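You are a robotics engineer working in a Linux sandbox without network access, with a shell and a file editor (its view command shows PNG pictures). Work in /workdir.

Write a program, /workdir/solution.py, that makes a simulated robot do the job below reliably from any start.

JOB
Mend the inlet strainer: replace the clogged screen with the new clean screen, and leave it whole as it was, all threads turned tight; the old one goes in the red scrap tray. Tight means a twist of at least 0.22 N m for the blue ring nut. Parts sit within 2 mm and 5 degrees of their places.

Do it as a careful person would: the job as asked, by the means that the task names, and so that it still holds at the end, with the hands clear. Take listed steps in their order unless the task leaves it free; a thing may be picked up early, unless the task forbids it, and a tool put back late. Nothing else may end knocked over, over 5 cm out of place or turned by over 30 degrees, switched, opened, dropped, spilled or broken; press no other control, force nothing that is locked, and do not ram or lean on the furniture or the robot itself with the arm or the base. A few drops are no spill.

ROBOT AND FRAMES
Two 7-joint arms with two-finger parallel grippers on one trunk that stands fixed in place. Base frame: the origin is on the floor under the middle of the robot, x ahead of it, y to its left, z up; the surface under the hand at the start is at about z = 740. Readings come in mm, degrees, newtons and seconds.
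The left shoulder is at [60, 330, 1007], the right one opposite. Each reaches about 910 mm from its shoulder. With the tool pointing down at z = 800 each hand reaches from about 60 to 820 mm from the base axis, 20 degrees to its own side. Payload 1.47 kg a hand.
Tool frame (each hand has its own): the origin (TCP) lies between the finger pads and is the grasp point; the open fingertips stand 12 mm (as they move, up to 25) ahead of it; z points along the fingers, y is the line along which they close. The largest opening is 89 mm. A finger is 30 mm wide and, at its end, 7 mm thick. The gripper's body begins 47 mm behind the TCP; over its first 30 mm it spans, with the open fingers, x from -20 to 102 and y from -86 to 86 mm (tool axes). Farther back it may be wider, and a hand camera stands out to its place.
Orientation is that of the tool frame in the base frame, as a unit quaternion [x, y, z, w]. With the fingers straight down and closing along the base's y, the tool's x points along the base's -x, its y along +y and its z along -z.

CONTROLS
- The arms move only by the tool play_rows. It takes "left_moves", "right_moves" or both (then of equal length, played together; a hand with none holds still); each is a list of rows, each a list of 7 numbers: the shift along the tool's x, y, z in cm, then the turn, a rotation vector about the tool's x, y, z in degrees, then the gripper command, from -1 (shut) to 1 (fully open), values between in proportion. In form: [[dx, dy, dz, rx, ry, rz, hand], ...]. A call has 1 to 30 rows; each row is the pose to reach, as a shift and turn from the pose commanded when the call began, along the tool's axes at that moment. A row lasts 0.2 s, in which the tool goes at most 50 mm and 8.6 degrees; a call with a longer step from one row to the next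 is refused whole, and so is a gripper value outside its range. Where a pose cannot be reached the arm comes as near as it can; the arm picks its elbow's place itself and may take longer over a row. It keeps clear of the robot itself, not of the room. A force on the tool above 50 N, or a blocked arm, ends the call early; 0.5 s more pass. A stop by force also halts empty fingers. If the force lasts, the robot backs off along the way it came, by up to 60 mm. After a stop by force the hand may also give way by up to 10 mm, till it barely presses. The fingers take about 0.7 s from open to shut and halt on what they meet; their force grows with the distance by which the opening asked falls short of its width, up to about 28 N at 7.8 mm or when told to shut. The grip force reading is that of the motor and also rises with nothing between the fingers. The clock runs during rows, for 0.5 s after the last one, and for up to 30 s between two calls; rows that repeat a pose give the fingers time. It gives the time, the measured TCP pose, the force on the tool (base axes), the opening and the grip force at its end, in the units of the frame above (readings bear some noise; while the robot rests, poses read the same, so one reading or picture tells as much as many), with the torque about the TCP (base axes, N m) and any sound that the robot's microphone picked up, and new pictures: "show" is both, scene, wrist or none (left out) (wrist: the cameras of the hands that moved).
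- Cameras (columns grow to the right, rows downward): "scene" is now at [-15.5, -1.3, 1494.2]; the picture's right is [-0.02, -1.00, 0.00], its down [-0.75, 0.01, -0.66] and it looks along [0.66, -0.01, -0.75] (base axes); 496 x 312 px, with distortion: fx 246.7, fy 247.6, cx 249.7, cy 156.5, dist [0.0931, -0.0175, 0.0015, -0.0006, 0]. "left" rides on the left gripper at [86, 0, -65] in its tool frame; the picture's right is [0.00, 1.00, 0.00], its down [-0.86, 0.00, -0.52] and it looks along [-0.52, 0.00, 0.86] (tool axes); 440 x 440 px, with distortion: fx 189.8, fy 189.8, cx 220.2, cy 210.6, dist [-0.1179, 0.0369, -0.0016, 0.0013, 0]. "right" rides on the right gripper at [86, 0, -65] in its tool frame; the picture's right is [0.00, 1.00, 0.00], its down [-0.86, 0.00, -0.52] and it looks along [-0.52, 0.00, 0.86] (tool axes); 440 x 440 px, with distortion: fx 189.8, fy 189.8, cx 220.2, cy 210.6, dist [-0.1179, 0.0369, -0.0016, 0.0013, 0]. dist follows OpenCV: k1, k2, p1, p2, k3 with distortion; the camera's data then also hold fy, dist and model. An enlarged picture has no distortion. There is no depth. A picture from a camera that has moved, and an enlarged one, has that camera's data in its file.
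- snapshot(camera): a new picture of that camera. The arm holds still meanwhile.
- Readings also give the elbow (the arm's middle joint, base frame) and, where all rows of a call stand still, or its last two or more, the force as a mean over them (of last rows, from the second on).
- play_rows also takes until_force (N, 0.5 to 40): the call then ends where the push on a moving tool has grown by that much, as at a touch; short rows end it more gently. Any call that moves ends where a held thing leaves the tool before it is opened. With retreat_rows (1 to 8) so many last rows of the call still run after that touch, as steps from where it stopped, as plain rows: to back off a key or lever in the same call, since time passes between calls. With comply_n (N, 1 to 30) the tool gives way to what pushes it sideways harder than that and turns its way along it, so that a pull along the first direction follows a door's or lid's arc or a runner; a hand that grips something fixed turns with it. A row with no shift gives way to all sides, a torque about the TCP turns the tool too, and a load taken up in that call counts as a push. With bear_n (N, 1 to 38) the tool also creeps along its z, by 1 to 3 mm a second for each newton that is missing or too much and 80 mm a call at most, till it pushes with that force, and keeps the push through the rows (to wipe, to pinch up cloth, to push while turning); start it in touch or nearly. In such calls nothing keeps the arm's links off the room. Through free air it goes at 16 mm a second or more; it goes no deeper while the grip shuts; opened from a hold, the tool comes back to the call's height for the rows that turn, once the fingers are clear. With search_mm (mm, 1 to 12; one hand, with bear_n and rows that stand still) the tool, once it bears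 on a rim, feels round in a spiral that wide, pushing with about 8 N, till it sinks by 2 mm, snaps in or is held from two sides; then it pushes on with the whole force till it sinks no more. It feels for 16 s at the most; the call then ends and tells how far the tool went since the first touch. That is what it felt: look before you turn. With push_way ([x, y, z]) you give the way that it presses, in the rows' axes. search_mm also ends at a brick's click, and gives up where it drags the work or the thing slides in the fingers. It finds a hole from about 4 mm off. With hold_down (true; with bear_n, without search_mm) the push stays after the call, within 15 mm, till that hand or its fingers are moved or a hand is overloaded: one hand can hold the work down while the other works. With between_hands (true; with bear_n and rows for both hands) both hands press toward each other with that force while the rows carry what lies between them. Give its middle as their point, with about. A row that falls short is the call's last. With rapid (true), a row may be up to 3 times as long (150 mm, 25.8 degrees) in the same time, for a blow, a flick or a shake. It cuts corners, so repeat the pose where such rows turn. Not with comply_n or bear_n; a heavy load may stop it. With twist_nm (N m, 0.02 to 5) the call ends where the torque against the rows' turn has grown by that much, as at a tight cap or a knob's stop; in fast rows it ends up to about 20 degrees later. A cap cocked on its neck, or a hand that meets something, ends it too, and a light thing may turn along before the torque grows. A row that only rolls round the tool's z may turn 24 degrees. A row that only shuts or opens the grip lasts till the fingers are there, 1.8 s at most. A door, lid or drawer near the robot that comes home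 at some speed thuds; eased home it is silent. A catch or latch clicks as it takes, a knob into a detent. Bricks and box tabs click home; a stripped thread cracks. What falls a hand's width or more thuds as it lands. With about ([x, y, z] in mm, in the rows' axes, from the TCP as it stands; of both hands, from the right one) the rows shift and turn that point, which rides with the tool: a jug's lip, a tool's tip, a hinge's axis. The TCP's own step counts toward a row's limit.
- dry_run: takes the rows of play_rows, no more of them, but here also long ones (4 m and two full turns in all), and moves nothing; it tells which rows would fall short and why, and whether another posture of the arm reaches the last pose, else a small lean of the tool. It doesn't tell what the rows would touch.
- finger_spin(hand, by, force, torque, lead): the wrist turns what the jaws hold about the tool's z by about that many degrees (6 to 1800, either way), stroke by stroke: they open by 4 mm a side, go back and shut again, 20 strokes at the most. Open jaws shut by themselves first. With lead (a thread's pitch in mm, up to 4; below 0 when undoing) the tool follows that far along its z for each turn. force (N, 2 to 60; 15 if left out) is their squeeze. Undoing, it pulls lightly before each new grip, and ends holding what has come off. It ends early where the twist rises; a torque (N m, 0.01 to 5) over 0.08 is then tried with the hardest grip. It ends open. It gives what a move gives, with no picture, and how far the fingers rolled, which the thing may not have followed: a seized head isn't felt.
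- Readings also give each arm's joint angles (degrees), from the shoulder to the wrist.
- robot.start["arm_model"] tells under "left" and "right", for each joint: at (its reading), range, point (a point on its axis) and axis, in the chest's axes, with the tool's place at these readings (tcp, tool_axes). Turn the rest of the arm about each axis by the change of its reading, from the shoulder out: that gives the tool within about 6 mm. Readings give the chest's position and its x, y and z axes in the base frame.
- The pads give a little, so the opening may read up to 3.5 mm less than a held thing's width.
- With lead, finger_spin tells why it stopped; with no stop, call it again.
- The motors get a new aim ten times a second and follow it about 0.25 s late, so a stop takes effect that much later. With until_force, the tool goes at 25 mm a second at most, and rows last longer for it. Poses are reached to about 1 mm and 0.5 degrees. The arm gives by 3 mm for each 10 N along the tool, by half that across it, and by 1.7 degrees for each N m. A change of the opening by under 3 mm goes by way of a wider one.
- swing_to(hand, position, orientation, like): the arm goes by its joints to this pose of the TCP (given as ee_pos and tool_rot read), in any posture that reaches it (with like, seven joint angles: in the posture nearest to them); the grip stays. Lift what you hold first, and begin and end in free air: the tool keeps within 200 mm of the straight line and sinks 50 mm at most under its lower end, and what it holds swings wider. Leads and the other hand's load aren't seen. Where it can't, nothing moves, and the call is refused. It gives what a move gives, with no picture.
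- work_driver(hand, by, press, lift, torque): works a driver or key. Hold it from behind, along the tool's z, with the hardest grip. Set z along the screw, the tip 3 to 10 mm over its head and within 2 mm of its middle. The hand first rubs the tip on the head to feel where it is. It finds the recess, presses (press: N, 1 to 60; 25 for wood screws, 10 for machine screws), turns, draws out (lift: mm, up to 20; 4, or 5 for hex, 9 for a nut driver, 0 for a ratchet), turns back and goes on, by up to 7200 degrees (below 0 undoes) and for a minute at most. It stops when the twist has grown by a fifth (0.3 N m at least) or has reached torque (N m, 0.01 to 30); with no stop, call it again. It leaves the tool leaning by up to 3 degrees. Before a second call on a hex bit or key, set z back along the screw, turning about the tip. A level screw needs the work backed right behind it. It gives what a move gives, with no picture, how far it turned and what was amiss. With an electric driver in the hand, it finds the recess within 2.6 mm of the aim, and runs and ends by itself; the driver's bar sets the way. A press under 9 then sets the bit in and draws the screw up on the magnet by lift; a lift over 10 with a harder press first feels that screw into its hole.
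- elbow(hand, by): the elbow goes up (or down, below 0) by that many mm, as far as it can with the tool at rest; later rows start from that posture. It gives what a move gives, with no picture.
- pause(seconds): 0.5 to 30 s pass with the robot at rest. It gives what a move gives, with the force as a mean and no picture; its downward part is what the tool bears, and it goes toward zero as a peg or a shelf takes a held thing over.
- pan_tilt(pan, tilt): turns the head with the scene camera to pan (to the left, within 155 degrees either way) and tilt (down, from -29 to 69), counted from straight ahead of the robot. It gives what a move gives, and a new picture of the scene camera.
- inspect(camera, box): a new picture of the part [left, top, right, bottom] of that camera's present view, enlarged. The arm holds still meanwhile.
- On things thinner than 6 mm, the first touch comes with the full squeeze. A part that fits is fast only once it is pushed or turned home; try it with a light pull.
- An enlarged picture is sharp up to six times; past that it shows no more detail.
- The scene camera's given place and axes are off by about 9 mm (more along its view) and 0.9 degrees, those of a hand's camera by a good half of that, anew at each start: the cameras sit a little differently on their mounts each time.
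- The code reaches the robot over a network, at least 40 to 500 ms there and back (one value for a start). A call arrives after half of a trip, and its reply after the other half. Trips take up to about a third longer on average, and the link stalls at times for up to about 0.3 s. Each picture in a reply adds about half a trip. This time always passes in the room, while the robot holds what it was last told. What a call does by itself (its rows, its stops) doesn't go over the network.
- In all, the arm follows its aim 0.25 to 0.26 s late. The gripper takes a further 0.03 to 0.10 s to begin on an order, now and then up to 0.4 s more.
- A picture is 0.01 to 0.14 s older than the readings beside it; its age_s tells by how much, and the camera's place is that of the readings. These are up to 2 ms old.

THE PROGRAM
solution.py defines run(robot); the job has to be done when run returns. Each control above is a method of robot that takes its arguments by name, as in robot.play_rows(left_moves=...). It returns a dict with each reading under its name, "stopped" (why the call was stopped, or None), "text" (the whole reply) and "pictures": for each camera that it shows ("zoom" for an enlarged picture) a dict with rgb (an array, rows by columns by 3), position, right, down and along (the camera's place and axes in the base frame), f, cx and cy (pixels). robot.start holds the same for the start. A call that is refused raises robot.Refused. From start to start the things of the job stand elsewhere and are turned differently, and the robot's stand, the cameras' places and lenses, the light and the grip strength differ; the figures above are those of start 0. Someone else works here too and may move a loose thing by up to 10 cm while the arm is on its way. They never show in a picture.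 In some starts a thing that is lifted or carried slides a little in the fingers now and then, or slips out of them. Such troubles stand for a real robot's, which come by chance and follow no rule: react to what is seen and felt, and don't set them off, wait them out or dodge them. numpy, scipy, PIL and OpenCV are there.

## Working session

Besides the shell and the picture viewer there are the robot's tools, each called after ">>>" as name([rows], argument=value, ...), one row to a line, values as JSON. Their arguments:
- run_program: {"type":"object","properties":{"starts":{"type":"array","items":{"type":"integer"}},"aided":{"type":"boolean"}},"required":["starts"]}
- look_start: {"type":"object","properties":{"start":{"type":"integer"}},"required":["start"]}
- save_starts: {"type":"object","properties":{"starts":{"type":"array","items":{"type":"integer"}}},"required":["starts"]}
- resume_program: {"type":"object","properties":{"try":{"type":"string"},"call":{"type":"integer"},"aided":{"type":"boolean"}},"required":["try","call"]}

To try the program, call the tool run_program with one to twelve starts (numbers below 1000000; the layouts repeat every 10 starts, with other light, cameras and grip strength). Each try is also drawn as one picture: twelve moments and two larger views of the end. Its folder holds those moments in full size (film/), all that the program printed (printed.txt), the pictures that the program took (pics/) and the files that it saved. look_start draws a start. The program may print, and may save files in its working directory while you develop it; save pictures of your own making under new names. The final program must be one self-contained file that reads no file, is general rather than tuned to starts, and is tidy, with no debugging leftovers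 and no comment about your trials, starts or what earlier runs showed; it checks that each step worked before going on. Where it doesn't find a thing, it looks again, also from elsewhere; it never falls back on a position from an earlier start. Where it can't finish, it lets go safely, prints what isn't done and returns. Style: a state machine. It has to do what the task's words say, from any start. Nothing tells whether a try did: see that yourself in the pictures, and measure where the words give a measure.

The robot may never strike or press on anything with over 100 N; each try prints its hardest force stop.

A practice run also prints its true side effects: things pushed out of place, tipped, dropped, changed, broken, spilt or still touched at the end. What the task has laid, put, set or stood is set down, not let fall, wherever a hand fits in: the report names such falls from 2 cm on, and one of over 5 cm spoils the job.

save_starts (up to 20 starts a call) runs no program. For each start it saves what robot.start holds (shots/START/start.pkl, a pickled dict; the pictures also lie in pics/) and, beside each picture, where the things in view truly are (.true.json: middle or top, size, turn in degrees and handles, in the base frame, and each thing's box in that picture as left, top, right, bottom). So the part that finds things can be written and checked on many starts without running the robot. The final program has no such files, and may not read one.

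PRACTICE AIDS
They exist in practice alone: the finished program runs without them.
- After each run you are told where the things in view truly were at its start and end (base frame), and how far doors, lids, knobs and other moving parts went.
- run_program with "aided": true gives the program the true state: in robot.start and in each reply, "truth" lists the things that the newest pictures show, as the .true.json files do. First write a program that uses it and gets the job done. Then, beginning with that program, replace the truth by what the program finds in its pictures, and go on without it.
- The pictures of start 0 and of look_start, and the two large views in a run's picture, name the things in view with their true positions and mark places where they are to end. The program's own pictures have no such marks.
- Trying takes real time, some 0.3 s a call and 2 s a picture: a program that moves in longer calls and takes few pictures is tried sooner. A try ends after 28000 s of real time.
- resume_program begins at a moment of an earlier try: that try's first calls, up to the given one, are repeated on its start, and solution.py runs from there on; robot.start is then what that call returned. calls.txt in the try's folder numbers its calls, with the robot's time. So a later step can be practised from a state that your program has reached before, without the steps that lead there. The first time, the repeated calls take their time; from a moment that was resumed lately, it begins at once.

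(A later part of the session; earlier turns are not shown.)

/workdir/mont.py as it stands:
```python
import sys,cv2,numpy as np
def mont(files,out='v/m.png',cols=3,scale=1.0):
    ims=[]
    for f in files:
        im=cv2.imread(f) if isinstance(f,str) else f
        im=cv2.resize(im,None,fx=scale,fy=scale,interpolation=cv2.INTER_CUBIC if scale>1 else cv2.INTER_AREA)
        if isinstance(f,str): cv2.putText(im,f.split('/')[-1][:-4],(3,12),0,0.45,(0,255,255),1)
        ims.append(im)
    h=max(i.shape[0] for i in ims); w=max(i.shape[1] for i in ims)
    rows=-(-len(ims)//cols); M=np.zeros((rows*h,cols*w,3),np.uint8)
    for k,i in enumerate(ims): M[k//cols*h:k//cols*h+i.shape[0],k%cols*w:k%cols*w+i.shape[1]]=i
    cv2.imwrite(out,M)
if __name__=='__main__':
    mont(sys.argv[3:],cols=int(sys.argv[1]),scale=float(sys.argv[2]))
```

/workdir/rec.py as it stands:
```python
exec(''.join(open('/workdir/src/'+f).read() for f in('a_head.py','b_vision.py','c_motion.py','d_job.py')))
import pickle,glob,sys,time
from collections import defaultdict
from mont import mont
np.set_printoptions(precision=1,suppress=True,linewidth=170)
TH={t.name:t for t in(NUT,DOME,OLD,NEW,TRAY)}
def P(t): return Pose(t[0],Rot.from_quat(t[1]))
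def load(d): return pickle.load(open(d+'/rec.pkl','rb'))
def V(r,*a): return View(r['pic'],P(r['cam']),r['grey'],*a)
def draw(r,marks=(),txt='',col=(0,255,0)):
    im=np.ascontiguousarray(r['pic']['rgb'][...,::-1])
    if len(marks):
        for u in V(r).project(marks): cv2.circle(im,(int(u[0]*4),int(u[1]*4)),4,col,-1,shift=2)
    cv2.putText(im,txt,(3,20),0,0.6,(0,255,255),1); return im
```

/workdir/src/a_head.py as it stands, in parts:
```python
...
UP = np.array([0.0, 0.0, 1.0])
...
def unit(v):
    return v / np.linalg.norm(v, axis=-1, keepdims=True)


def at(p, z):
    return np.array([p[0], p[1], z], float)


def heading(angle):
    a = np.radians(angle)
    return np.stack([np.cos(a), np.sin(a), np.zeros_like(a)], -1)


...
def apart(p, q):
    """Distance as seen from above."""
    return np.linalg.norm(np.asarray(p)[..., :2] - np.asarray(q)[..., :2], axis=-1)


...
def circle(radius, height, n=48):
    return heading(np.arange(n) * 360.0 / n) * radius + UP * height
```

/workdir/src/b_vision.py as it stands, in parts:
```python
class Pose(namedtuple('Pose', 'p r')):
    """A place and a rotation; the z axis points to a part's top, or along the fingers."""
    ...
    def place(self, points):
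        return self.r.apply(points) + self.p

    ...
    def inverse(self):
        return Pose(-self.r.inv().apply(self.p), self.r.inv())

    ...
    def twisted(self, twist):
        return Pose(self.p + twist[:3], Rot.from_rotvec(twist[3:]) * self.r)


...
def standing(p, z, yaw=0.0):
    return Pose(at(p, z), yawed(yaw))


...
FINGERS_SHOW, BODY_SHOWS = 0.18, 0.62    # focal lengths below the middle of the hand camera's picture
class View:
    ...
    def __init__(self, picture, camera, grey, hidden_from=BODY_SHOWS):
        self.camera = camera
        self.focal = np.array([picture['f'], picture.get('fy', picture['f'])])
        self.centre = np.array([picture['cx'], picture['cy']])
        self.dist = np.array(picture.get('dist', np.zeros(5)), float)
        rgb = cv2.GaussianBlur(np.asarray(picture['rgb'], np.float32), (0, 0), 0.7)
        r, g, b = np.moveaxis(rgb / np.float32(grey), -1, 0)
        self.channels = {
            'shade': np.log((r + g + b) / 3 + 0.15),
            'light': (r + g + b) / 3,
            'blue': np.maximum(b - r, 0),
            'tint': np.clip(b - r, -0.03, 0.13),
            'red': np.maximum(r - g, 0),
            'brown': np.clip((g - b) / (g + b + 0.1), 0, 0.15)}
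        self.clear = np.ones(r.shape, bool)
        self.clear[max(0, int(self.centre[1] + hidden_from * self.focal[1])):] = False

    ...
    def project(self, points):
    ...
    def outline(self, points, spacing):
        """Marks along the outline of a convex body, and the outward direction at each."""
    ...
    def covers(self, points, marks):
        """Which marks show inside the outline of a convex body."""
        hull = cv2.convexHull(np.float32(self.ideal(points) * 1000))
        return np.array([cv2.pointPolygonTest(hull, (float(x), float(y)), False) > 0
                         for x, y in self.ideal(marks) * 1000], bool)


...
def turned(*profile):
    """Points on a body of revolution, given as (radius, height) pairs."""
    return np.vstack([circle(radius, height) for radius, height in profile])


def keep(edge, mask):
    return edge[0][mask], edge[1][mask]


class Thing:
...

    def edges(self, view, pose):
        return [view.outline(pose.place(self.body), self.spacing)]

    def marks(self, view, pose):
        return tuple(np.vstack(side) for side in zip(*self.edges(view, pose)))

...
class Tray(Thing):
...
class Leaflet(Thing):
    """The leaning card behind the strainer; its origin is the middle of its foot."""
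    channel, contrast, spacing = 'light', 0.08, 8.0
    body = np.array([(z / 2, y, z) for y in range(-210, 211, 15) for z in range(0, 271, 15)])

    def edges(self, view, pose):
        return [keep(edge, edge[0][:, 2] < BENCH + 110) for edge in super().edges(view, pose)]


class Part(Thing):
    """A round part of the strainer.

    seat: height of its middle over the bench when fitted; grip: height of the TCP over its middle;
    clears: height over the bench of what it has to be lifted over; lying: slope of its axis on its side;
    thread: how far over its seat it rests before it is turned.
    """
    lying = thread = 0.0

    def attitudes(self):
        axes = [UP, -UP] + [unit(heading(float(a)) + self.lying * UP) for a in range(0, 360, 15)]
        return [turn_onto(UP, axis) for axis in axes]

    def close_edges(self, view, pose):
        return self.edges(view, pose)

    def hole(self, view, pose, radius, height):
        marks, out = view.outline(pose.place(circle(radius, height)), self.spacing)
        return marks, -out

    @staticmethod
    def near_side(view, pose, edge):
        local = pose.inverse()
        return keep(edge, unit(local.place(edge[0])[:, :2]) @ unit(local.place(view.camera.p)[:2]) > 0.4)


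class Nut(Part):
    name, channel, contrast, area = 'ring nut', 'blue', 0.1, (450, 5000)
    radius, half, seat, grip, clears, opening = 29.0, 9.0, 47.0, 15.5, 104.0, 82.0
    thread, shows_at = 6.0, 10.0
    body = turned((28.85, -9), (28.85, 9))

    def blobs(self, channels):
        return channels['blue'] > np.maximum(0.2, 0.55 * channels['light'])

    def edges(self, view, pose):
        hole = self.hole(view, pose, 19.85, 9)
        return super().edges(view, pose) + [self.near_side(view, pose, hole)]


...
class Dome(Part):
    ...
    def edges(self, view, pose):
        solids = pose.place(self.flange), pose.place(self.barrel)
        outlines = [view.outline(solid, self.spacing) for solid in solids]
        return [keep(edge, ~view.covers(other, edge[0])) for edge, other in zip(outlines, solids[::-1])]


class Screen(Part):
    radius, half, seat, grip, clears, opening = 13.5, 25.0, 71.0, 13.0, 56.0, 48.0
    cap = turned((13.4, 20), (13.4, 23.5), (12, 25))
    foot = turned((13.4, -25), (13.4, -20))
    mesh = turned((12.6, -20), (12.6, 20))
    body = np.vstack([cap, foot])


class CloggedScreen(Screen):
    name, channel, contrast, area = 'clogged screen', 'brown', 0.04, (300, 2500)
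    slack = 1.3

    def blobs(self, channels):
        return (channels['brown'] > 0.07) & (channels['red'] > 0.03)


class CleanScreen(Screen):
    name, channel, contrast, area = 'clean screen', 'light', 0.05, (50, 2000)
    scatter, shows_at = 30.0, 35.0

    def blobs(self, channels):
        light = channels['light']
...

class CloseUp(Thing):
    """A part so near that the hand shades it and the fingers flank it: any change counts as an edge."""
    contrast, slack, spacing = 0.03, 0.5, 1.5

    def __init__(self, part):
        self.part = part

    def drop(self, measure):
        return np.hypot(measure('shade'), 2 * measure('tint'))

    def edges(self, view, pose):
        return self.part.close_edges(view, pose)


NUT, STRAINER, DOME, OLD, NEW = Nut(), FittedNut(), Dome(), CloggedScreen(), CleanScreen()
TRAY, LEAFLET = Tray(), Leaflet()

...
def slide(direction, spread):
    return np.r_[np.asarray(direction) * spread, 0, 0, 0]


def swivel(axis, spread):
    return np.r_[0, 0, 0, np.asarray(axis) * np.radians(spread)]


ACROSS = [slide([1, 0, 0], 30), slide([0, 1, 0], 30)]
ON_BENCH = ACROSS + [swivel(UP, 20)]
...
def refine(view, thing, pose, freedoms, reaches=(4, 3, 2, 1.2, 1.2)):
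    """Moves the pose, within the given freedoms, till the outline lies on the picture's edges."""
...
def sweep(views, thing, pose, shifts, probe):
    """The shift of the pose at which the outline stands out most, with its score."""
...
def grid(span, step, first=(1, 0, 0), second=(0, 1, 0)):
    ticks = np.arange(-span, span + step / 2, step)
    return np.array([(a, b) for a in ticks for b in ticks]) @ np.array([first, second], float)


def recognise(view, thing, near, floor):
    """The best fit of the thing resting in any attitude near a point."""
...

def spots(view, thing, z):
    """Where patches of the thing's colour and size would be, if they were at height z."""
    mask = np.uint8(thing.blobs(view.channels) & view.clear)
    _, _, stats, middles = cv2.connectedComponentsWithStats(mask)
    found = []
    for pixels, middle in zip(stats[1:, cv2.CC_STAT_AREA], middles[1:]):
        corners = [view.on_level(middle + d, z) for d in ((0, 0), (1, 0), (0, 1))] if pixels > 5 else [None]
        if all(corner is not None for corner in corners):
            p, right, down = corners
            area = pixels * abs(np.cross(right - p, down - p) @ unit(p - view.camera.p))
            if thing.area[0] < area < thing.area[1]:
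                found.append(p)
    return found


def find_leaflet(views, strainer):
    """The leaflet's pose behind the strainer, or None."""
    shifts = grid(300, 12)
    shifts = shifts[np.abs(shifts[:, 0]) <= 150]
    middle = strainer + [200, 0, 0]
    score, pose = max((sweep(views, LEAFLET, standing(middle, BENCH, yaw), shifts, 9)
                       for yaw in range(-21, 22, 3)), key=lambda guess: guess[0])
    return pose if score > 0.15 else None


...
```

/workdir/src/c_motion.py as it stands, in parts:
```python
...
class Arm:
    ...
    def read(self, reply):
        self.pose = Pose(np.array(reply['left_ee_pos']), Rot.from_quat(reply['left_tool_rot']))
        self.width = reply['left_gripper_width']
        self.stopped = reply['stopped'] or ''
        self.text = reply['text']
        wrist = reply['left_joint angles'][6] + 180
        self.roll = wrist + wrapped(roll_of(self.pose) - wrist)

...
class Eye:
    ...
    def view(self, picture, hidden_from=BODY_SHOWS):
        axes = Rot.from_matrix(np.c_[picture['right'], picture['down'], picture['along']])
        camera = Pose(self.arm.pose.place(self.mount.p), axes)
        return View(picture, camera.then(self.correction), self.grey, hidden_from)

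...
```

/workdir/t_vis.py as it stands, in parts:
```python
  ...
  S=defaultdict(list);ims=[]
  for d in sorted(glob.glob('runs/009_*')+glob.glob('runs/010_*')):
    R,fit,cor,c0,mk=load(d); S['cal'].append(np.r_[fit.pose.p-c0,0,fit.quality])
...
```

View /workdir/v/m.png

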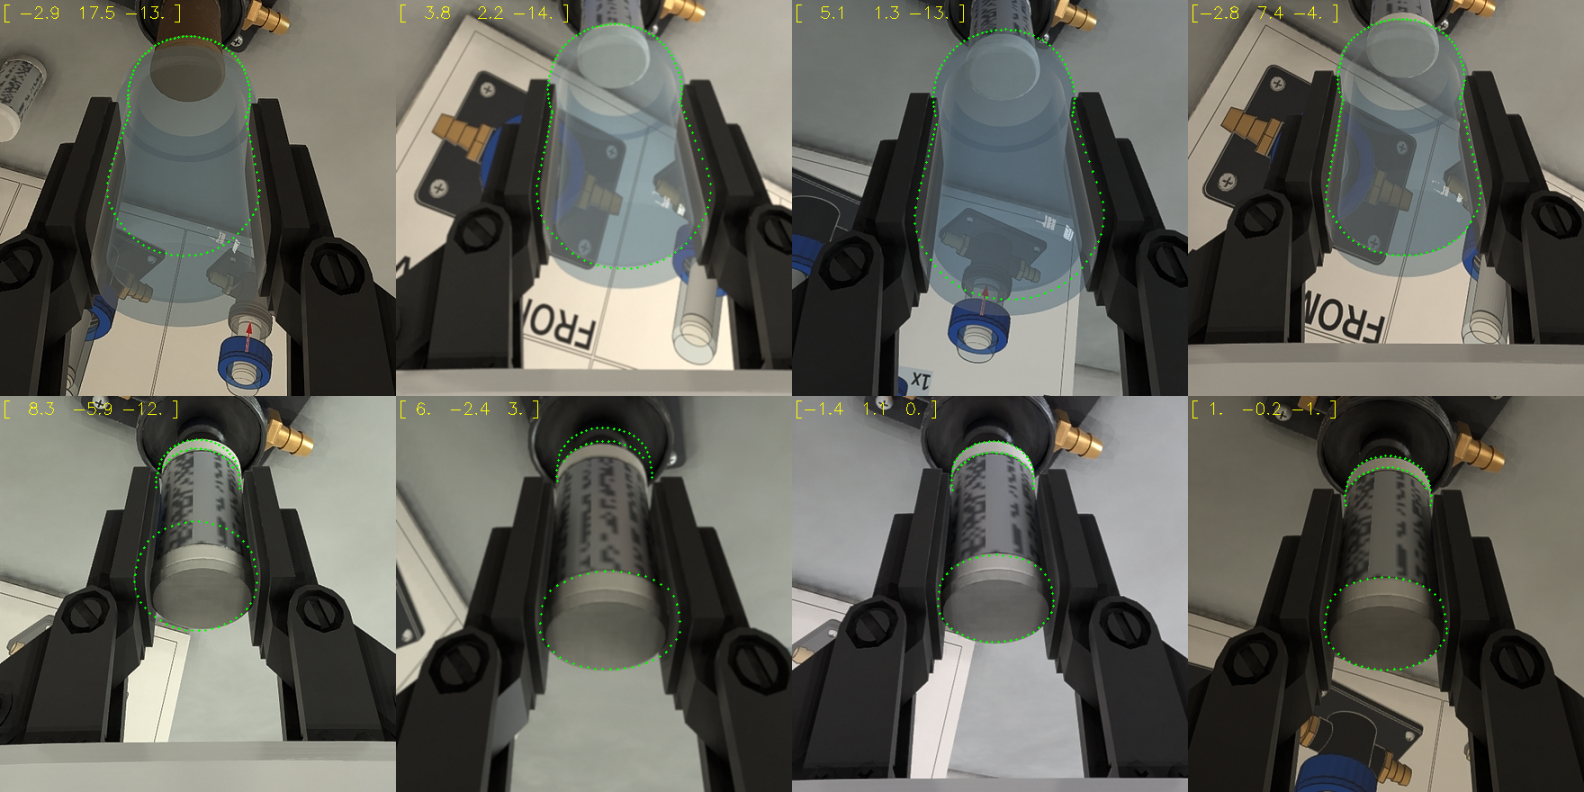

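```bash
cd /workdir && cat > t_held.py <<'E'
from t_vis import *
from collections import defaultdict
class Held(Thing):
    def __init__(s,part,tool):
        s.part,s.tool=part,tool; s.contrast=part.contrast*(1 if part is not NEW else 1.2); s.spacing=0.8
    def drop(s,measure):
        return np.abs(measure('shade')) if s.part is NEW else measure(s.part.channel)
    def edges(s,view,pose):
        y=s.tool.r.apply([0,1,0])
        return [keep(e,(np.abs(e[1]@y)<LIM)|(s.part is NUT)) for e in s.part.edges(view,pose)]
def in_fingers(view, part, pose, tool):
    shape=Held(part,tool); x,y,z=tool.r.as_matrix().T
    for span,step,probe in ((14,0.7,0.6),(4,0.2,0.25)):
        score,pose=sweep([view],shape,pose,grid(span,step,x,z),probe)
    if REF: pose=refine(view,shape,pose,[slide(x,5),slide(z,5),slide(y,1)],(1,0.7,0.7)).pose
    return score,pose
D=[load(d) for d in sorted(glob.glob('runs/009_*'))]
for LIM,REF in ((.6,1),(.75,0),(.85,1),(.75,1)):
  S=defaultdict(list);ims=defaultdict(list);rng=np.random.default_rng(0)
  for R,fit,cor,c0,mk in D:
    for r in R:
        if r['tag'].endswith('held'):
            n=r['tag'].split()[0];v=mk(r['zoom']);c=r['truth'][n][0];T=Pose(r['p'],Rot.from_quat(r['q']))
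            loc=T.inverse().place(c); loc[1]=0
            p0=T.place(loc+rng.uniform(-8,8,3)*[1,0,1])
            sc,p=in_fingers(v,TH[n],standing(p0,p0[2]),T)
            e=np.r_[T.r.inv().apply(p.p-c),sc]; S[r['tag']].append(e)
            ims[r['tag']].append((np.abs(e[:3]).max(),draw(r['zoom'],v,Held(TH[n],T),p,str(e[[0,2]]))))
  print(LIM,REF)
  for k,v in S.items():
    v=np.array(v); print(' ',k,len(v),'mean',v.mean(0)[:3],'sd',v.std(0)[:3],'max',np.abs(v).max(0)[:3],'q',round(v[:,3].min(),2),round(v[:,3].mean(),2))
mont([i for k in ('dome held','new held') for _,i in sorted(ims[k],key=lambda t:-t[0])[0:4]],cols=4,scale=.8)
E
time python3 t_held.py
python3 - <<'E'
from rec import *
for d in sorted(glob.glob('runs/012_*')):
    o=[]
    for r in load(d):
        c=r['truth']['clean screen'][0]
        if r['pic']['f']>200 and not r['held'] and apart(c,r['tool'][0])<4 and r['tool'][0][2]<830:
            v=V(r); f=refine(v,CloseUp(NEW),standing(c+[.8,-.8,0],765),ACROSS,(3,2,1.2)); g=refine(v,CloseUp(NEW),standing(c+P(r['tool']).r.apply([8,3,0]),765),ACROSS,(3,2,1.2))
            o.append(f'{(f.pose.p-c)[:2]} {f.quality:.2f} off {g.quality:.2f}')
    print(d[-2:],*o[:2])
E
```

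```text
0.6 1
  nut held 23 mean [-0.2 -0.1  0.6] sd [0.5 0.4 0.4] max [1.2 0.9 1.5] q 0.34 0.59
  dome held 23 mean [-0.6  0.1  0.4] sd [4.4 0.4 7.2] max [12.7  0.8 19.1] q 0.16 0.3
  old held 12 mean [ 1.9 -0.  -1.3] sd [4.2 0.6 4.4] max [13.5  1.5 12.3] q 0.2 0.28
  new held 11 mean [ 0.4 -0.3  0.2] sd [2.4 0.3 1.4] max [7.7 0.9 4. ] q 0.75 0.9
0.75 0
  nut held 23 mean [-0.  -0.1  0.5] sd [0.6 0.3 0.5] max [1.6 0.8 1.5] q 0.34 0.59
  dome held 23 mean [-1.4 -0.   1.7] sd [3.6 0.2 5.9] max [12.2  0.6 18.4] q 0.17 0.32
  old held 12 mean [-0.3 -0.   1.1] sd [1.8 0.4 1.5] max [4.7 0.8 4. ] q 0.21 0.28
  new held 11 mean [-0.  -0.2  0.5] sd [0.7 0.2 0.5] max [1.2 0.6 1.6] q 0.71 0.89
0.85 1
  nut held 23 mean [-0.2 -0.1  0.6] sd [0.5 0.4 0.4] max [1.2 0.9 1.5] q 0.34 0.59
  dome held 23 mean [-2.6  0.1  4. ] sd [1.9 0.4 3.4] max [5.7 0.9 8.9] q 0.2 0.33
  old held 12 mean [-0.1 -0.1  0.7] sd [1.5 0.5 1. ] max [4.5 0.8 3.1] q 0.23 0.3
  new held 11 mean [-0.2 -0.2  0.6] sd [0.5 0.4 0.4] max [1.  0.9 1.5] q 0.71 0.88
0.75 1
  nut held 23 mean [-0.2 -0.1  0.6] sd [0.5 0.4 0.4] max [1.2 0.9 1.5] q 0.34 0.59
  dome held 23 mean [-1.4  0.1  1.8] sd [3.1 0.4 5.1] max [12.1  0.9 18.3] q 0.17 0.32
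  old held 12 mean [-0.2 -0.   0.9] sd [1.6 0.6 1.3] max [4.6 1.5 3.2] q 0.21 0.28
  new held 11 mean [-0.2 -0.2  0.6] sd [0.5 0.4 0.4] max [1.  0.9 1.5] q 0.71 0.89
40 [-0.7  0.3] 0.94 off 0.28 [-0.4  0.5] 0.93 off 0.38
41
42 [-0.5  0.5] 0.92 off 0.42 [-0.1 -0.1] 0.35 off 0.38
43 [ 0.4 -0. ] 0.92 off 0.43 [0.2 0.1] 0.92 off 0.36
44 [-0.1  0.2] 0.91 off 0.33 [ 0.6 -0.8] 0.27 off 0.24
45 [0.6 0. ] 0.90 off 0.50 [ 2.  -0.2] 0.31 off 0.42
46 [-0.2  0.8] 0.92 off 0.34 [ 1.2 -0.9] 0.37 off 0.40
47 [0.6 0. ] 0.94 off 0.37 [ 0.4 -1. ] 0.19 off 0.32
48 [0.6 0.7] 0.75 off 0.35 [0.5 0.8] 0.79 off 0.38
49 [0.4 0. ] 0.99 off 0.35 [ 0.9 -1.4] 0.28 off 0.38
52 [-0.1  0.5] 0.95 off 0.37 [ 0.8 -2.1] 0.23 off 0.35
55 [ 0.4 -0.2] 0.90 off 0.41 [2.3 0.1] 0.35 off 0.30
real	0m9.658s
user	0m9.102s
sys	0m0.742s
```

View /workdir/v/m.png

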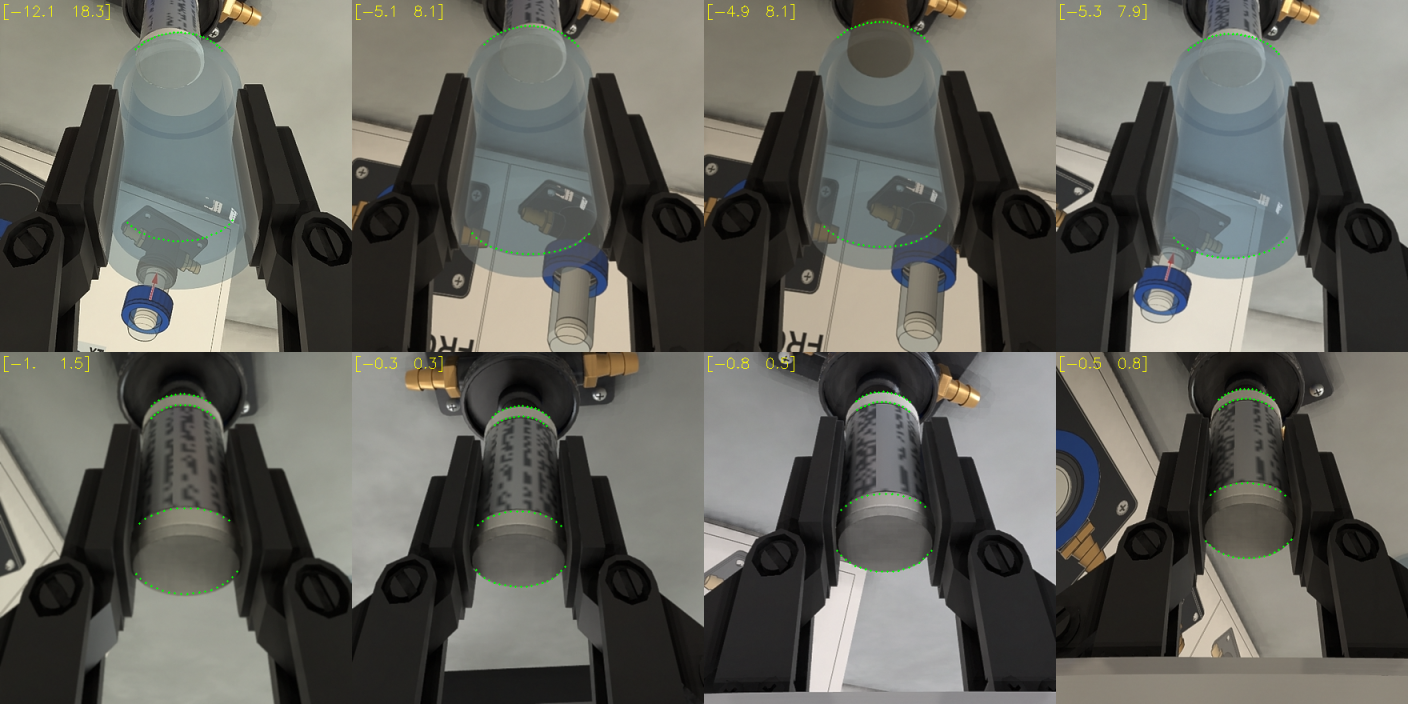

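```bash
cd /workdir && cat > t_held.py <<'E'
from t_vis import *
from collections import defaultdict
class Held(Thing):
    def __init__(s,part,tool):
        s.part,s.tool=part,tool; s.contrast=CON; s.spacing=0.8
    def drop(s,measure):
        return DROP(measure)
    def edges(s,view,pose):
        y=s.tool.r.apply([0,1,0])
        E=s.part.edges(view,pose)
        if s.part is DOME and INN:
            e=view.outline(pose.place(turned((16.5,0),(16.5,INN))),1.5)
            E=E+[keep(e,pose.inverse().place(e[0])[:,2]>INN-1)]
        if s.part is OLD and INN: E=NEW.edges(view,pose)
        return [keep(e,(np.abs(e[1]@y)<.85)) for e in E]
def in_fingers(view, part, pose, tool):
    shape=Held(part,tool); x,y,z=tool.r.as_matrix().T
    for span,step,probe in ((14,0.7,0.6),(4,0.2,0.35)):
        score,pose=sweep([view],shape,pose,grid(span,step,x,z),probe)
    f=refine(view,shape,pose,[slide(x,5),slide(z,5),slide(y,1)],(1,0.7,0.7))
    return f.quality,f.pose
D=[load(d) for d in sorted(glob.glob('runs/009_*'))]
for tag,CON,DROP,INN in (('hue',.02,lambda m:m('hue'),25),('hue',.02,lambda m:m('hue'),26),('hue',.02,lambda m:m('hue'),24),('both',.05,lambda m:np.hypot(m('shade'),2*m('hue')),25),('both',.08,lambda m:np.hypot(m('shade'),4*m('hue')),25),('shade',.06,lambda m:abs(m('shade')),25)):
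  S=defaultdict(list);rng=np.random.default_rng(0)
  for R,fit,cor,c0,mk in D:
    for r in R:
        if r['tag'].endswith('held') and (tag!='hue' or 'dome' in r['tag']):
            n=r['tag'].split()[0];v=mk(r['zoom']);c=r['truth'][n][0];T=Pose(r['p'],Rot.from_quat(r['q']))
            im=cv2.GaussianBlur(np.float32(r['zoom']['rgb']),(0,0),.7)+15; v.channels['hue']=np.log(im[...,2]/im[...,0])
            loc=T.inverse().place(c); loc[1]=0
            p0=T.place(loc+rng.uniform(-8,8,3)*[1,0,1])
            sc,p=in_fingers(v,TH[n],standing(p0,p0[2]),T)
            e=np.r_[T.r.inv().apply(p.p-c),sc]; S[r['tag']].append(e)
  print(tag,CON,INN)
  for k,v in S.items():
    v=np.array(v); print(' ',k,len(v),'mean',v.mean(0)[:3],'sd',v.std(0)[:3],'max',np.abs(v).max(0)[:3],'q',round(v[:,3].min(),2),round(v[:,3].mean(),2))
E
time python3 t_held.py
```

```text
hue 0.02 25
  dome held 23 mean [-3.5  0.1  5.5] sd [2.1 0.4 3.3] max [ 9.4  0.8 15. ] q 0.36 0.51
hue 0.02 26
  dome held 23 mean [-4.9  0.1  7.8] sd [1.7 0.4 2.6] max [10.6  0.8 16.9] q 0.39 0.51
hue 0.02 24
  dome held 23 mean [-3.   0.   4.6] sd [2.6 0.4 4.2] max [ 9.2  0.8 15. ] q 0.39 0.54
both 0.05 25
  nut held 23 mean [-0.2 -0.1  0.7] sd [0.5 0.4 0.4] max [1.3 0.9 1.7] q 0.98 1.0
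  dome held 23 mean [-4.1  0.  10.4] sd [4.7 0.4 7.4] max [11.3  0.7 22.7] q 0.31 0.55
  old held 12 mean [ 0.6 -0.1  0.3] sd [1.7 0.6 1.2] max [4.4 1.  3.4] q 0.53 0.73
  new held 11 mean [-0.2 -0.2  0.6] sd [0.5 0.4 0.4] max [1.  0.9 1.6] q 0.88 0.93
both 0.08 25
  nut held 23 mean [-0.3 -0.1  0.7] sd [0.5 0.4 0.4] max [1.3 0.9 1.7] q 0.98 1.0
  dome held 23 mean [-3.9  0.  10. ] sd [4.9 0.4 7.2] max [13.9  0.7 22.3] q 0.4 0.56
  old held 12 mean [ 0.6 -0.1  0.2] sd [1.  0.6 0.7] max [1.8 1.  2.1] q 0.57 0.69
  new held 11 mean [-0.3 -0.2  0.6] sd [0.5 0.4 0.4] max [1.1 0.9 1.7] q 0.88 0.94
shade 0.06 25
  nut held 23 mean [-0.1 -0.1  0.5] sd [0.5 0.4 0.4] max [1.1 0.9 1.5] q 0.87 0.96
  dome held 23 mean [0.2 0.1 9.9] sd [5.9 0.4 7. ] max [11.8  0.8 21.9] q 0.34 0.47
  old held 12 mean [0.6 0.  0.4] sd [1.5 0.5 1.2] max [2.9 0.9 3.5] q 0.47 0.69
  new held 11 mean [-0.2 -0.2  0.6] sd [0.5 0.4 0.4] max [1.  0.9 1.5] q 0.86 0.93
real	0m13.152s
user	0m12.656s
sys	0m0.492s
```

```bash
cd /workdir && cat > t_h2.py <<'E'
from t_vis import *
ims=[]
for d in ['runs/009_start0','runs/009_start9']:
    R,fit,cor,c0,mk=load(d)
    r=[r for r in R if r['tag']=='dome held'][1]; v=mk(r['zoom']); c=r['truth']['dome'][0]; pose=standing(c,c[2])
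    im=cv2.GaussianBlur(np.float32(r['zoom']['rgb']),(0,0),.7)+15; h=np.log(im[...,2]/im[...,0]); h-=np.median(h)
    for I in (np.ascontiguousarray(r['zoom']['rgb'][...,::-1]),cv2.cvtColor(np.uint8(np.clip(h*600+60,0,255)),cv2.COLOR_GRAY2BGR)):
        I=cv2.resize(I,None,fx=2,fy=2,interpolation=cv2.INTER_CUBIC)
        for pts,col in ((DOME.marks(v,pose)[0][::2],(0,255,0)),(pose.place(circle(16.5,25)),(0,0,255)),(pose.place(circle(16.5,-29,24)),(255,0,0))):
            for u in v.project(pts): cv2.circle(I,(int(u[0]*2+1),int(u[1]*2+1)),1,col,-1)
        ims.append(I[30:760,230:650])
mont(ims,cols=4,scale=.95)
E
python3 t_h2.py
```

```text
(no output)
```

View /workdir/v/m.png

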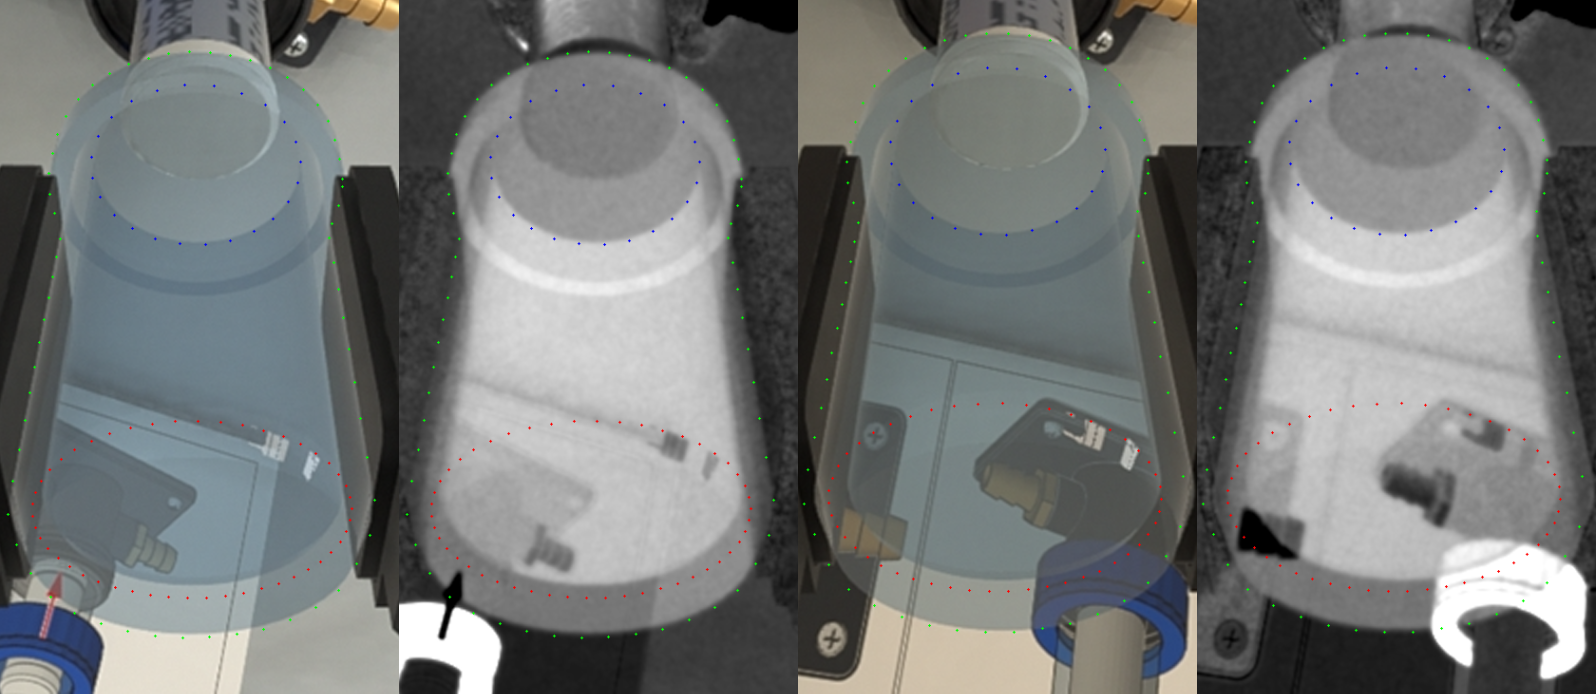

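```bash
cd /workdir && python3 - <<'E'
s=open('t_held.py').read()
s=s.replace('''            e=view.outline(pose.place(turned((16.5,0),(16.5,INN))),1.5)
            E=E+[keep(e,pose.inverse().place(e[0])[:,2]>INN-1)]
''','''            def far(e):
                l=pose.inverse(); return keep(e,unit(l.place(e[0])[:,:2])@unit(l.place(view.camera.p)[:2])<-.4)
            E=E+[far(view.outline(pose.place(circle(*INN)),1.5)),far(DOME.hole(view,pose,16.5,-29))]
''')
a=s.index("for tag,CON,DROP,INN in"); b=s.index("\n",a)
s=s[:a]+"for tag,CON,DROP,INN in [('hue',.02,lambda m:m('hue'),i) for i in ((15,25),(14.5,25.5),(14,26),(14,26.5))]+[('both',c,lambda m:np.hypot(m('shade'),4*m('hue')),(14.5,25.5)) for c in (.08,.12)]:"+s[b:]
open('t_held.py','w').write(s)
E
python3 t_held.py
```

```text
hue 0.02 (15, 25)
  dome held 23 mean [-1.2  0.   1.6] sd [0.5 0.4 0.5] max [2.3 0.8 2.5] q 0.5 0.62
hue 0.02 (14.5, 25.5)
  dome held 23 mean [-1.2  0.1  1.7] sd [0.5 0.4 0.4] max [2.3 0.8 2.5] q 0.5 0.62
hue 0.02 (14, 26)
  dome held 23 mean [-1.3  0.1  1.8] sd [0.5 0.4 0.4] max [2.3 0.8 2.5] q 0.51 0.62
hue 0.02 (14, 26.5)
  dome held 23 mean [-1.5  0.1  2. ] sd [0.5 0.4 0.4] max [2.3 0.8 2.9] q 0.51 0.61
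both 0.08 (14.5, 25.5)
  nut held 23 mean [-0.3 -0.1  0.7] sd [0.5 0.4 0.4] max [1.3 0.9 1.7] q 0.98 1.0
  dome held 23 mean [0.6 0.1 4.4] sd [3.1 0.3 5. ] max [ 9.4  0.8 16.9] q 0.46 0.61
  old held 12 mean [ 0.6 -0.1  0.2] sd [1.  0.6 0.7] max [1.8 1.  2.1] q 0.57 0.69
  new held 11 mean [-0.3 -0.2  0.6] sd [0.5 0.4 0.4] max [1.1 0.9 1.7] q 0.88 0.94
both 0.12 (14.5, 25.5)
  nut held 23 mean [-0.3 -0.1  0.7] sd [0.5 0.4 0.4] max [1.3 0.9 1.7] q 0.98 1.0
  dome held 23 mean [0.1 0.1 3.5] sd [3.  0.3 4.3] max [10.8  0.8 16. ] q 0.46 0.6
  old held 12 mean [ 1.5 -0.1 -0.8] sd [2.3 0.5 2.4] max [9.1 1.  8.4] q 0.54 0.69
  new held 11 mean [-0.3 -0.2  0.6] sd [0.5 0.4 0.4] max [1.1 0.9 1.7] q 0.86 0.93
```

```bash
cd /workdir && cat > ed.py <<'E'
def edit(f,*pairs):
    p='/workdir/src/'+f; s=open(p).read()
    for a,b in zip(pairs[::2],pairs[1::2]):
        if isinstance(a,tuple):
            i=s.index(a[0]); j=s.index(a[1],i); s=s[:i]+b+s[j:]
        else:
            assert s.count(a)==1,(s.count(a),a); s=s.replace(a,b)
    open(p,'w').write(s)
E
python3 - <<'E'
from ed import edit
edit('b_vision.py',
"""            'shade': np.log((r + g + b) / 3 + 0.15),
""","""            'shade': np.log((r + g + b) / 3 + 0.15),
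            'hue': np.log((b + 0.1) / (r + 0.1)),
""",
('class CloseUp','NUT, STRAINER, DOME'),'''class ShadedScreen(CleanScreen):
    """The clean screen under the hand, where its cap may be lighter or darker than the bench."""
    contrast, slack = 0.03, 0.5

    def drop(self, measure):
        return np.hypot(measure('shade'), 2 * measure('tint'))


class Held(Thing):
    """A part between the fingers, which blur the sides of its outline."""
    contrast, spacing = 0.08, 0.8

    def __init__(self, part, closing):
        self.part, self.closing = part, closing

    def drop(self, measure):
        return self.part.held_drop(measure)

    def edges(self, view, pose):
        return [keep(edge, np.abs(edge[1] @ self.closing) < 0.85) for edge in self.part.held_edges(view, pose)]


''',
'''    def close_edges(self, view, pose):
        return self.edges(view, pose)
''','''    def held_drop(self, measure):
        return np.hypot(measure('shade'), 4 * measure('hue'))

    def held_edges(self, view, pose):
        return self.edges(view, pose)
''',
('''    @staticmethod
    def near_side''','class Nut('),'''    @staticmethod
    def facing(view, pose, edge, side=1):
        """The stretch of an edge on the camera's side of the part, or with side -1 on the far side."""
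        local = pose.inverse()
        return keep(edge, side * unit(local.place(edge[0])[:, :2]) @ unit(local.place(view.camera.p)[:2]) > 0.4)


''',
"[self.near_side(view, pose, hole)]","[self.facing(view, pose, hole)]",
'''solids[::-1])]
''','''solids[::-1])]

    def held_drop(self, measure):
        return 4 * measure('hue')

    def held_edges(self, view, pose):
        """From near, both ends of its bore show through the wall."""
        bore = view.outline(pose.place(circle(14.5, 24.3)), self.spacing), self.hole(view, pose, 16.5, -29)
        return self.edges(view, pose) + [self.facing(view, pose, edge, -1) for edge in bore]
''',
('''    def edges(self, view, pose):
        """The outlines of its two white''','class ShadedScreen'),'''    edges = Screen.ends


''',
'''    body = np.vstack([cap, foot])
''','''    body = np.vstack([cap, foot])

    def ends(self, view, pose):
        """The outlines of the bands at its two ends, and of the hole where the open end shows."""
        camera_height = pose.inverse().place(view.camera.p)[2]
        found = [self.hole(view, pose, 9.8, -25)] if camera_height < -45 else []
        for band, end in ((self.cap, 1), (self.foot, -1)):
            edge = view.outline(pose.place(band), self.spacing)
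            if camera_height * end < 20:
                edge = keep(edge, ~view.covers(pose.place(self.mesh), edge[0]))
                found.append(self.facing(view, pose, self.hole(view, pose, 12.6, 20 * end)))
            found.append(edge)
        return found

    held_edges = ends
''',
"TRAY, LEAFLET = Tray(), Leaflet()","SHADED, TRAY, LEAFLET = ShadedScreen(), Tray(), Leaflet()",
"def spots(view",'''def recognise_held(view, part, pose, tool):
    """The best fit of a part that may have slid or tipped between the fingers."""
    x, y, z = tool.r.as_matrix().T
    shape = Held(part, y)
    for span, step, probe in ((14, 0.7, 0.6), (4, 0.2, 0.35)):
        _, pose = sweep([view], shape, pose, grid(span, step, x, z), probe)
    return refine(view, shape, pose, [slide(x, 5), slide(z, 5), slide(y, 1), swivel(y, TILT)], (1.5, 1, 0.7, 0.7))


TILT = 1.5
def spots(view''',
"    channel, contrast, spacing = 'light', 0.08, 8.0","    channel, contrast, spacing, slack = 'light', 0.08, 8.0, 4.0",
"    return pose if score > 0.15 else None","    return refine(views[0], LEAFLET, pose, ON_BENCH, (3, 2, 1.2)).pose if score > 0.15 else None",
)
E
cat > t_held.py <<'E'
import t_vis
from t_vis import *
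from collections import defaultdict
D=[load(d) for d in sorted(glob.glob('runs/009_*'))]
for TILT,t0 in ((1,0),(3,0),(3,6)):
  S=defaultdict(list);rng=np.random.default_rng(0); t_vis.TILT=TILT
  for R,fit,cor,c0,mk in D:
    for r in R:
        if r['tag'].endswith('held'):
            n=r['tag'].split()[0];v=mk(r['zoom']);c=r['truth'][n][0];T=Pose(r['p'],Rot.from_quat(r['q']))
            loc=T.inverse().place(c); loc[1]=0
            p0=T.place(loc+rng.uniform(-8,8,3)*[1,0,1])
            f=recognise_held(v,TH[n],standing(p0,p0[2]).twisted(swivel(T.r.apply([0,1,0]),rng.uniform(-t0,t0))),T)
            e=np.r_[T.r.inv().apply(f.pose.place([0,0,-TH[n].half])-c+TH[n].half*UP),T.r.inv().apply(f.pose.r.as_rotvec(degrees=True))[1],f.quality]; S[r['tag']].append(e)
  print(TILT,t0)
  for k,v in S.items():
    v=np.array(v); print(' ',k,len(v),'mean',v.mean(0)[:4],'sd',v.std(0)[:4],'max',np.abs(v).max(0)[:4],'q',round(v[:,4].min(),2),round(v[:,4].mean(),2))
E
python3 t_held.py; python3 - <<'E'
from rec import *
LF={0:(938,74,-93),1:(798,235,-100),2:(887,111,-97),3:(928,-22,-92),4:(941,84,-98),5:(860,179,-89),6:(1001,185,-93),7:(896,134,-89),8:(929,115,-87),9:(849,294,-84)}
for d in sorted(glob.glob('runs/012_*')):
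    R=load(d); v=V(R[1],FINGERS_SHOW); c=R[1]['truth']['ring nut'][0]; L=LF[int(d[-1])]; foot=at(L,740)-96*heading(L[2]+90.)
    f=recognise(V(R[2]),STRAINER,c,778); lf=find_leaflet([v],f.pose.p)
    fake=[find_leaflet([v],s) is not None for s in spots(v,STRAINER,787) if apart(s,c)>50]
    print(d[-2:],lf.p-foot-at(f.pose.p-c,0),round(lf.r.as_euler('zyx',degrees=True)[0]-L[2]-90,1),round(refine(v,LEAFLET,lf,ACROSS,()).quality,2),fake)
E
```

```text
1 0
  nut held 23 mean [-0.6 -0.1  1.  -0.5] sd [0.5 0.4 0.4 0.3] max [1.6 0.9 1.6 0.9] q 0.98 1.0
  dome held 23 mean [-0.8  0.   1.1  0.7] sd [0.7 0.4 0.8 0.6] max [2.3 0.8 2.3 2. ] q 0.5 0.61
  old held 12 mean [ 0.8 -0.1 -0.1 -0.2] sd [1.1 0.6 0.7 0.3] max [2.7 1.  1.8 0.7] q 0.57 0.69
  new held 11 mean [-0.1 -0.3  0.1 -1. ] sd [0.4 0.4 0.2 0.2] max [0.8 0.9 0.4 1.3] q 0.86 0.94
3 0
  nut held 23 mean [-0.6 -0.1  1.  -0.5] sd [0.5 0.4 0.4 0.3] max [1.6 0.9 1.6 1. ] q 0.98 1.0
  dome held 23 mean [-0.7  0.   1.   0.8] sd [0.6 0.4 0.8 0.7] max [2.3 0.8 2.5 2.2] q 0.5 0.61
  old held 12 mean [ 0.7 -0.1  0.  -0.2] sd [1.5 0.6 1.  0.4] max [4.  1.  3.2 0.8] q 0.57 0.69
  new held 11 mean [-0.1 -0.3  0.1 -1. ] sd [0.4 0.4 0.2 0.2] max [0.8 0.9 0.4 1.4] q 0.86 0.94
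3 6
  nut held 23 mean [-1.1 -0.   2.5  0.9] sd [1.1 0.4 3.3 3.1] max [ 4.6  0.9 10.9  7.9] q 0.79 0.97
  dome held 23 mean [-1.2  0.   1.6  0.3] sd [1.6 0.3 2.2 1.9] max [5.  0.8 7.3 5. ] q 0.5 0.62
  old held 12 mean [ 2.3 -0.  -1.5 -1.1] sd [4.7 0.4 5.  4.2] max [9.  0.8 8.9 7.2] q 0.54 0.66
  new held 11 mean [-0.1 -0.2  0.1 -1. ] sd [2.6 0.4 1.3 3. ] max [6.3 0.9 2.8 6.1] q 0.71 0.9
40 [ 8.9 -6.8  0. ] 1.9 0.71 [True, True]
41 [ 5.9 -2.1  0. ] -0.3 0.92 [True, True, True]
42 [  9.  -10.4   0. ] 0.7 0.81 [True, True, True]
43 [ 5.1 -0.2  0. ] 0.5 0.95 [True, True, True]
44 [ 3.8 -1.1  0. ] -0.6 0.88 [True, True]
45 [ 4.7 -2.   0. ] 0.8 0.98 [True, True, True]
46 [ 3.3 -3.   0. ] 1.5 0.84 [True, True]
47 [ 8.3 -5.4  0. ] -0.1 0.78 [True, True]
48 [2.7 0.9 0. ] -0.2 0.93 [True, True]
49 [13.7 -5.3  0. ] -0.7 0.81 [True, True, True, True]
52 [ 8.6 -7.6  0. ] 0.4 0.81 [True, True]
55 [6.2 8.8 0. ] -1.1 0.78 [True, True, True]
```

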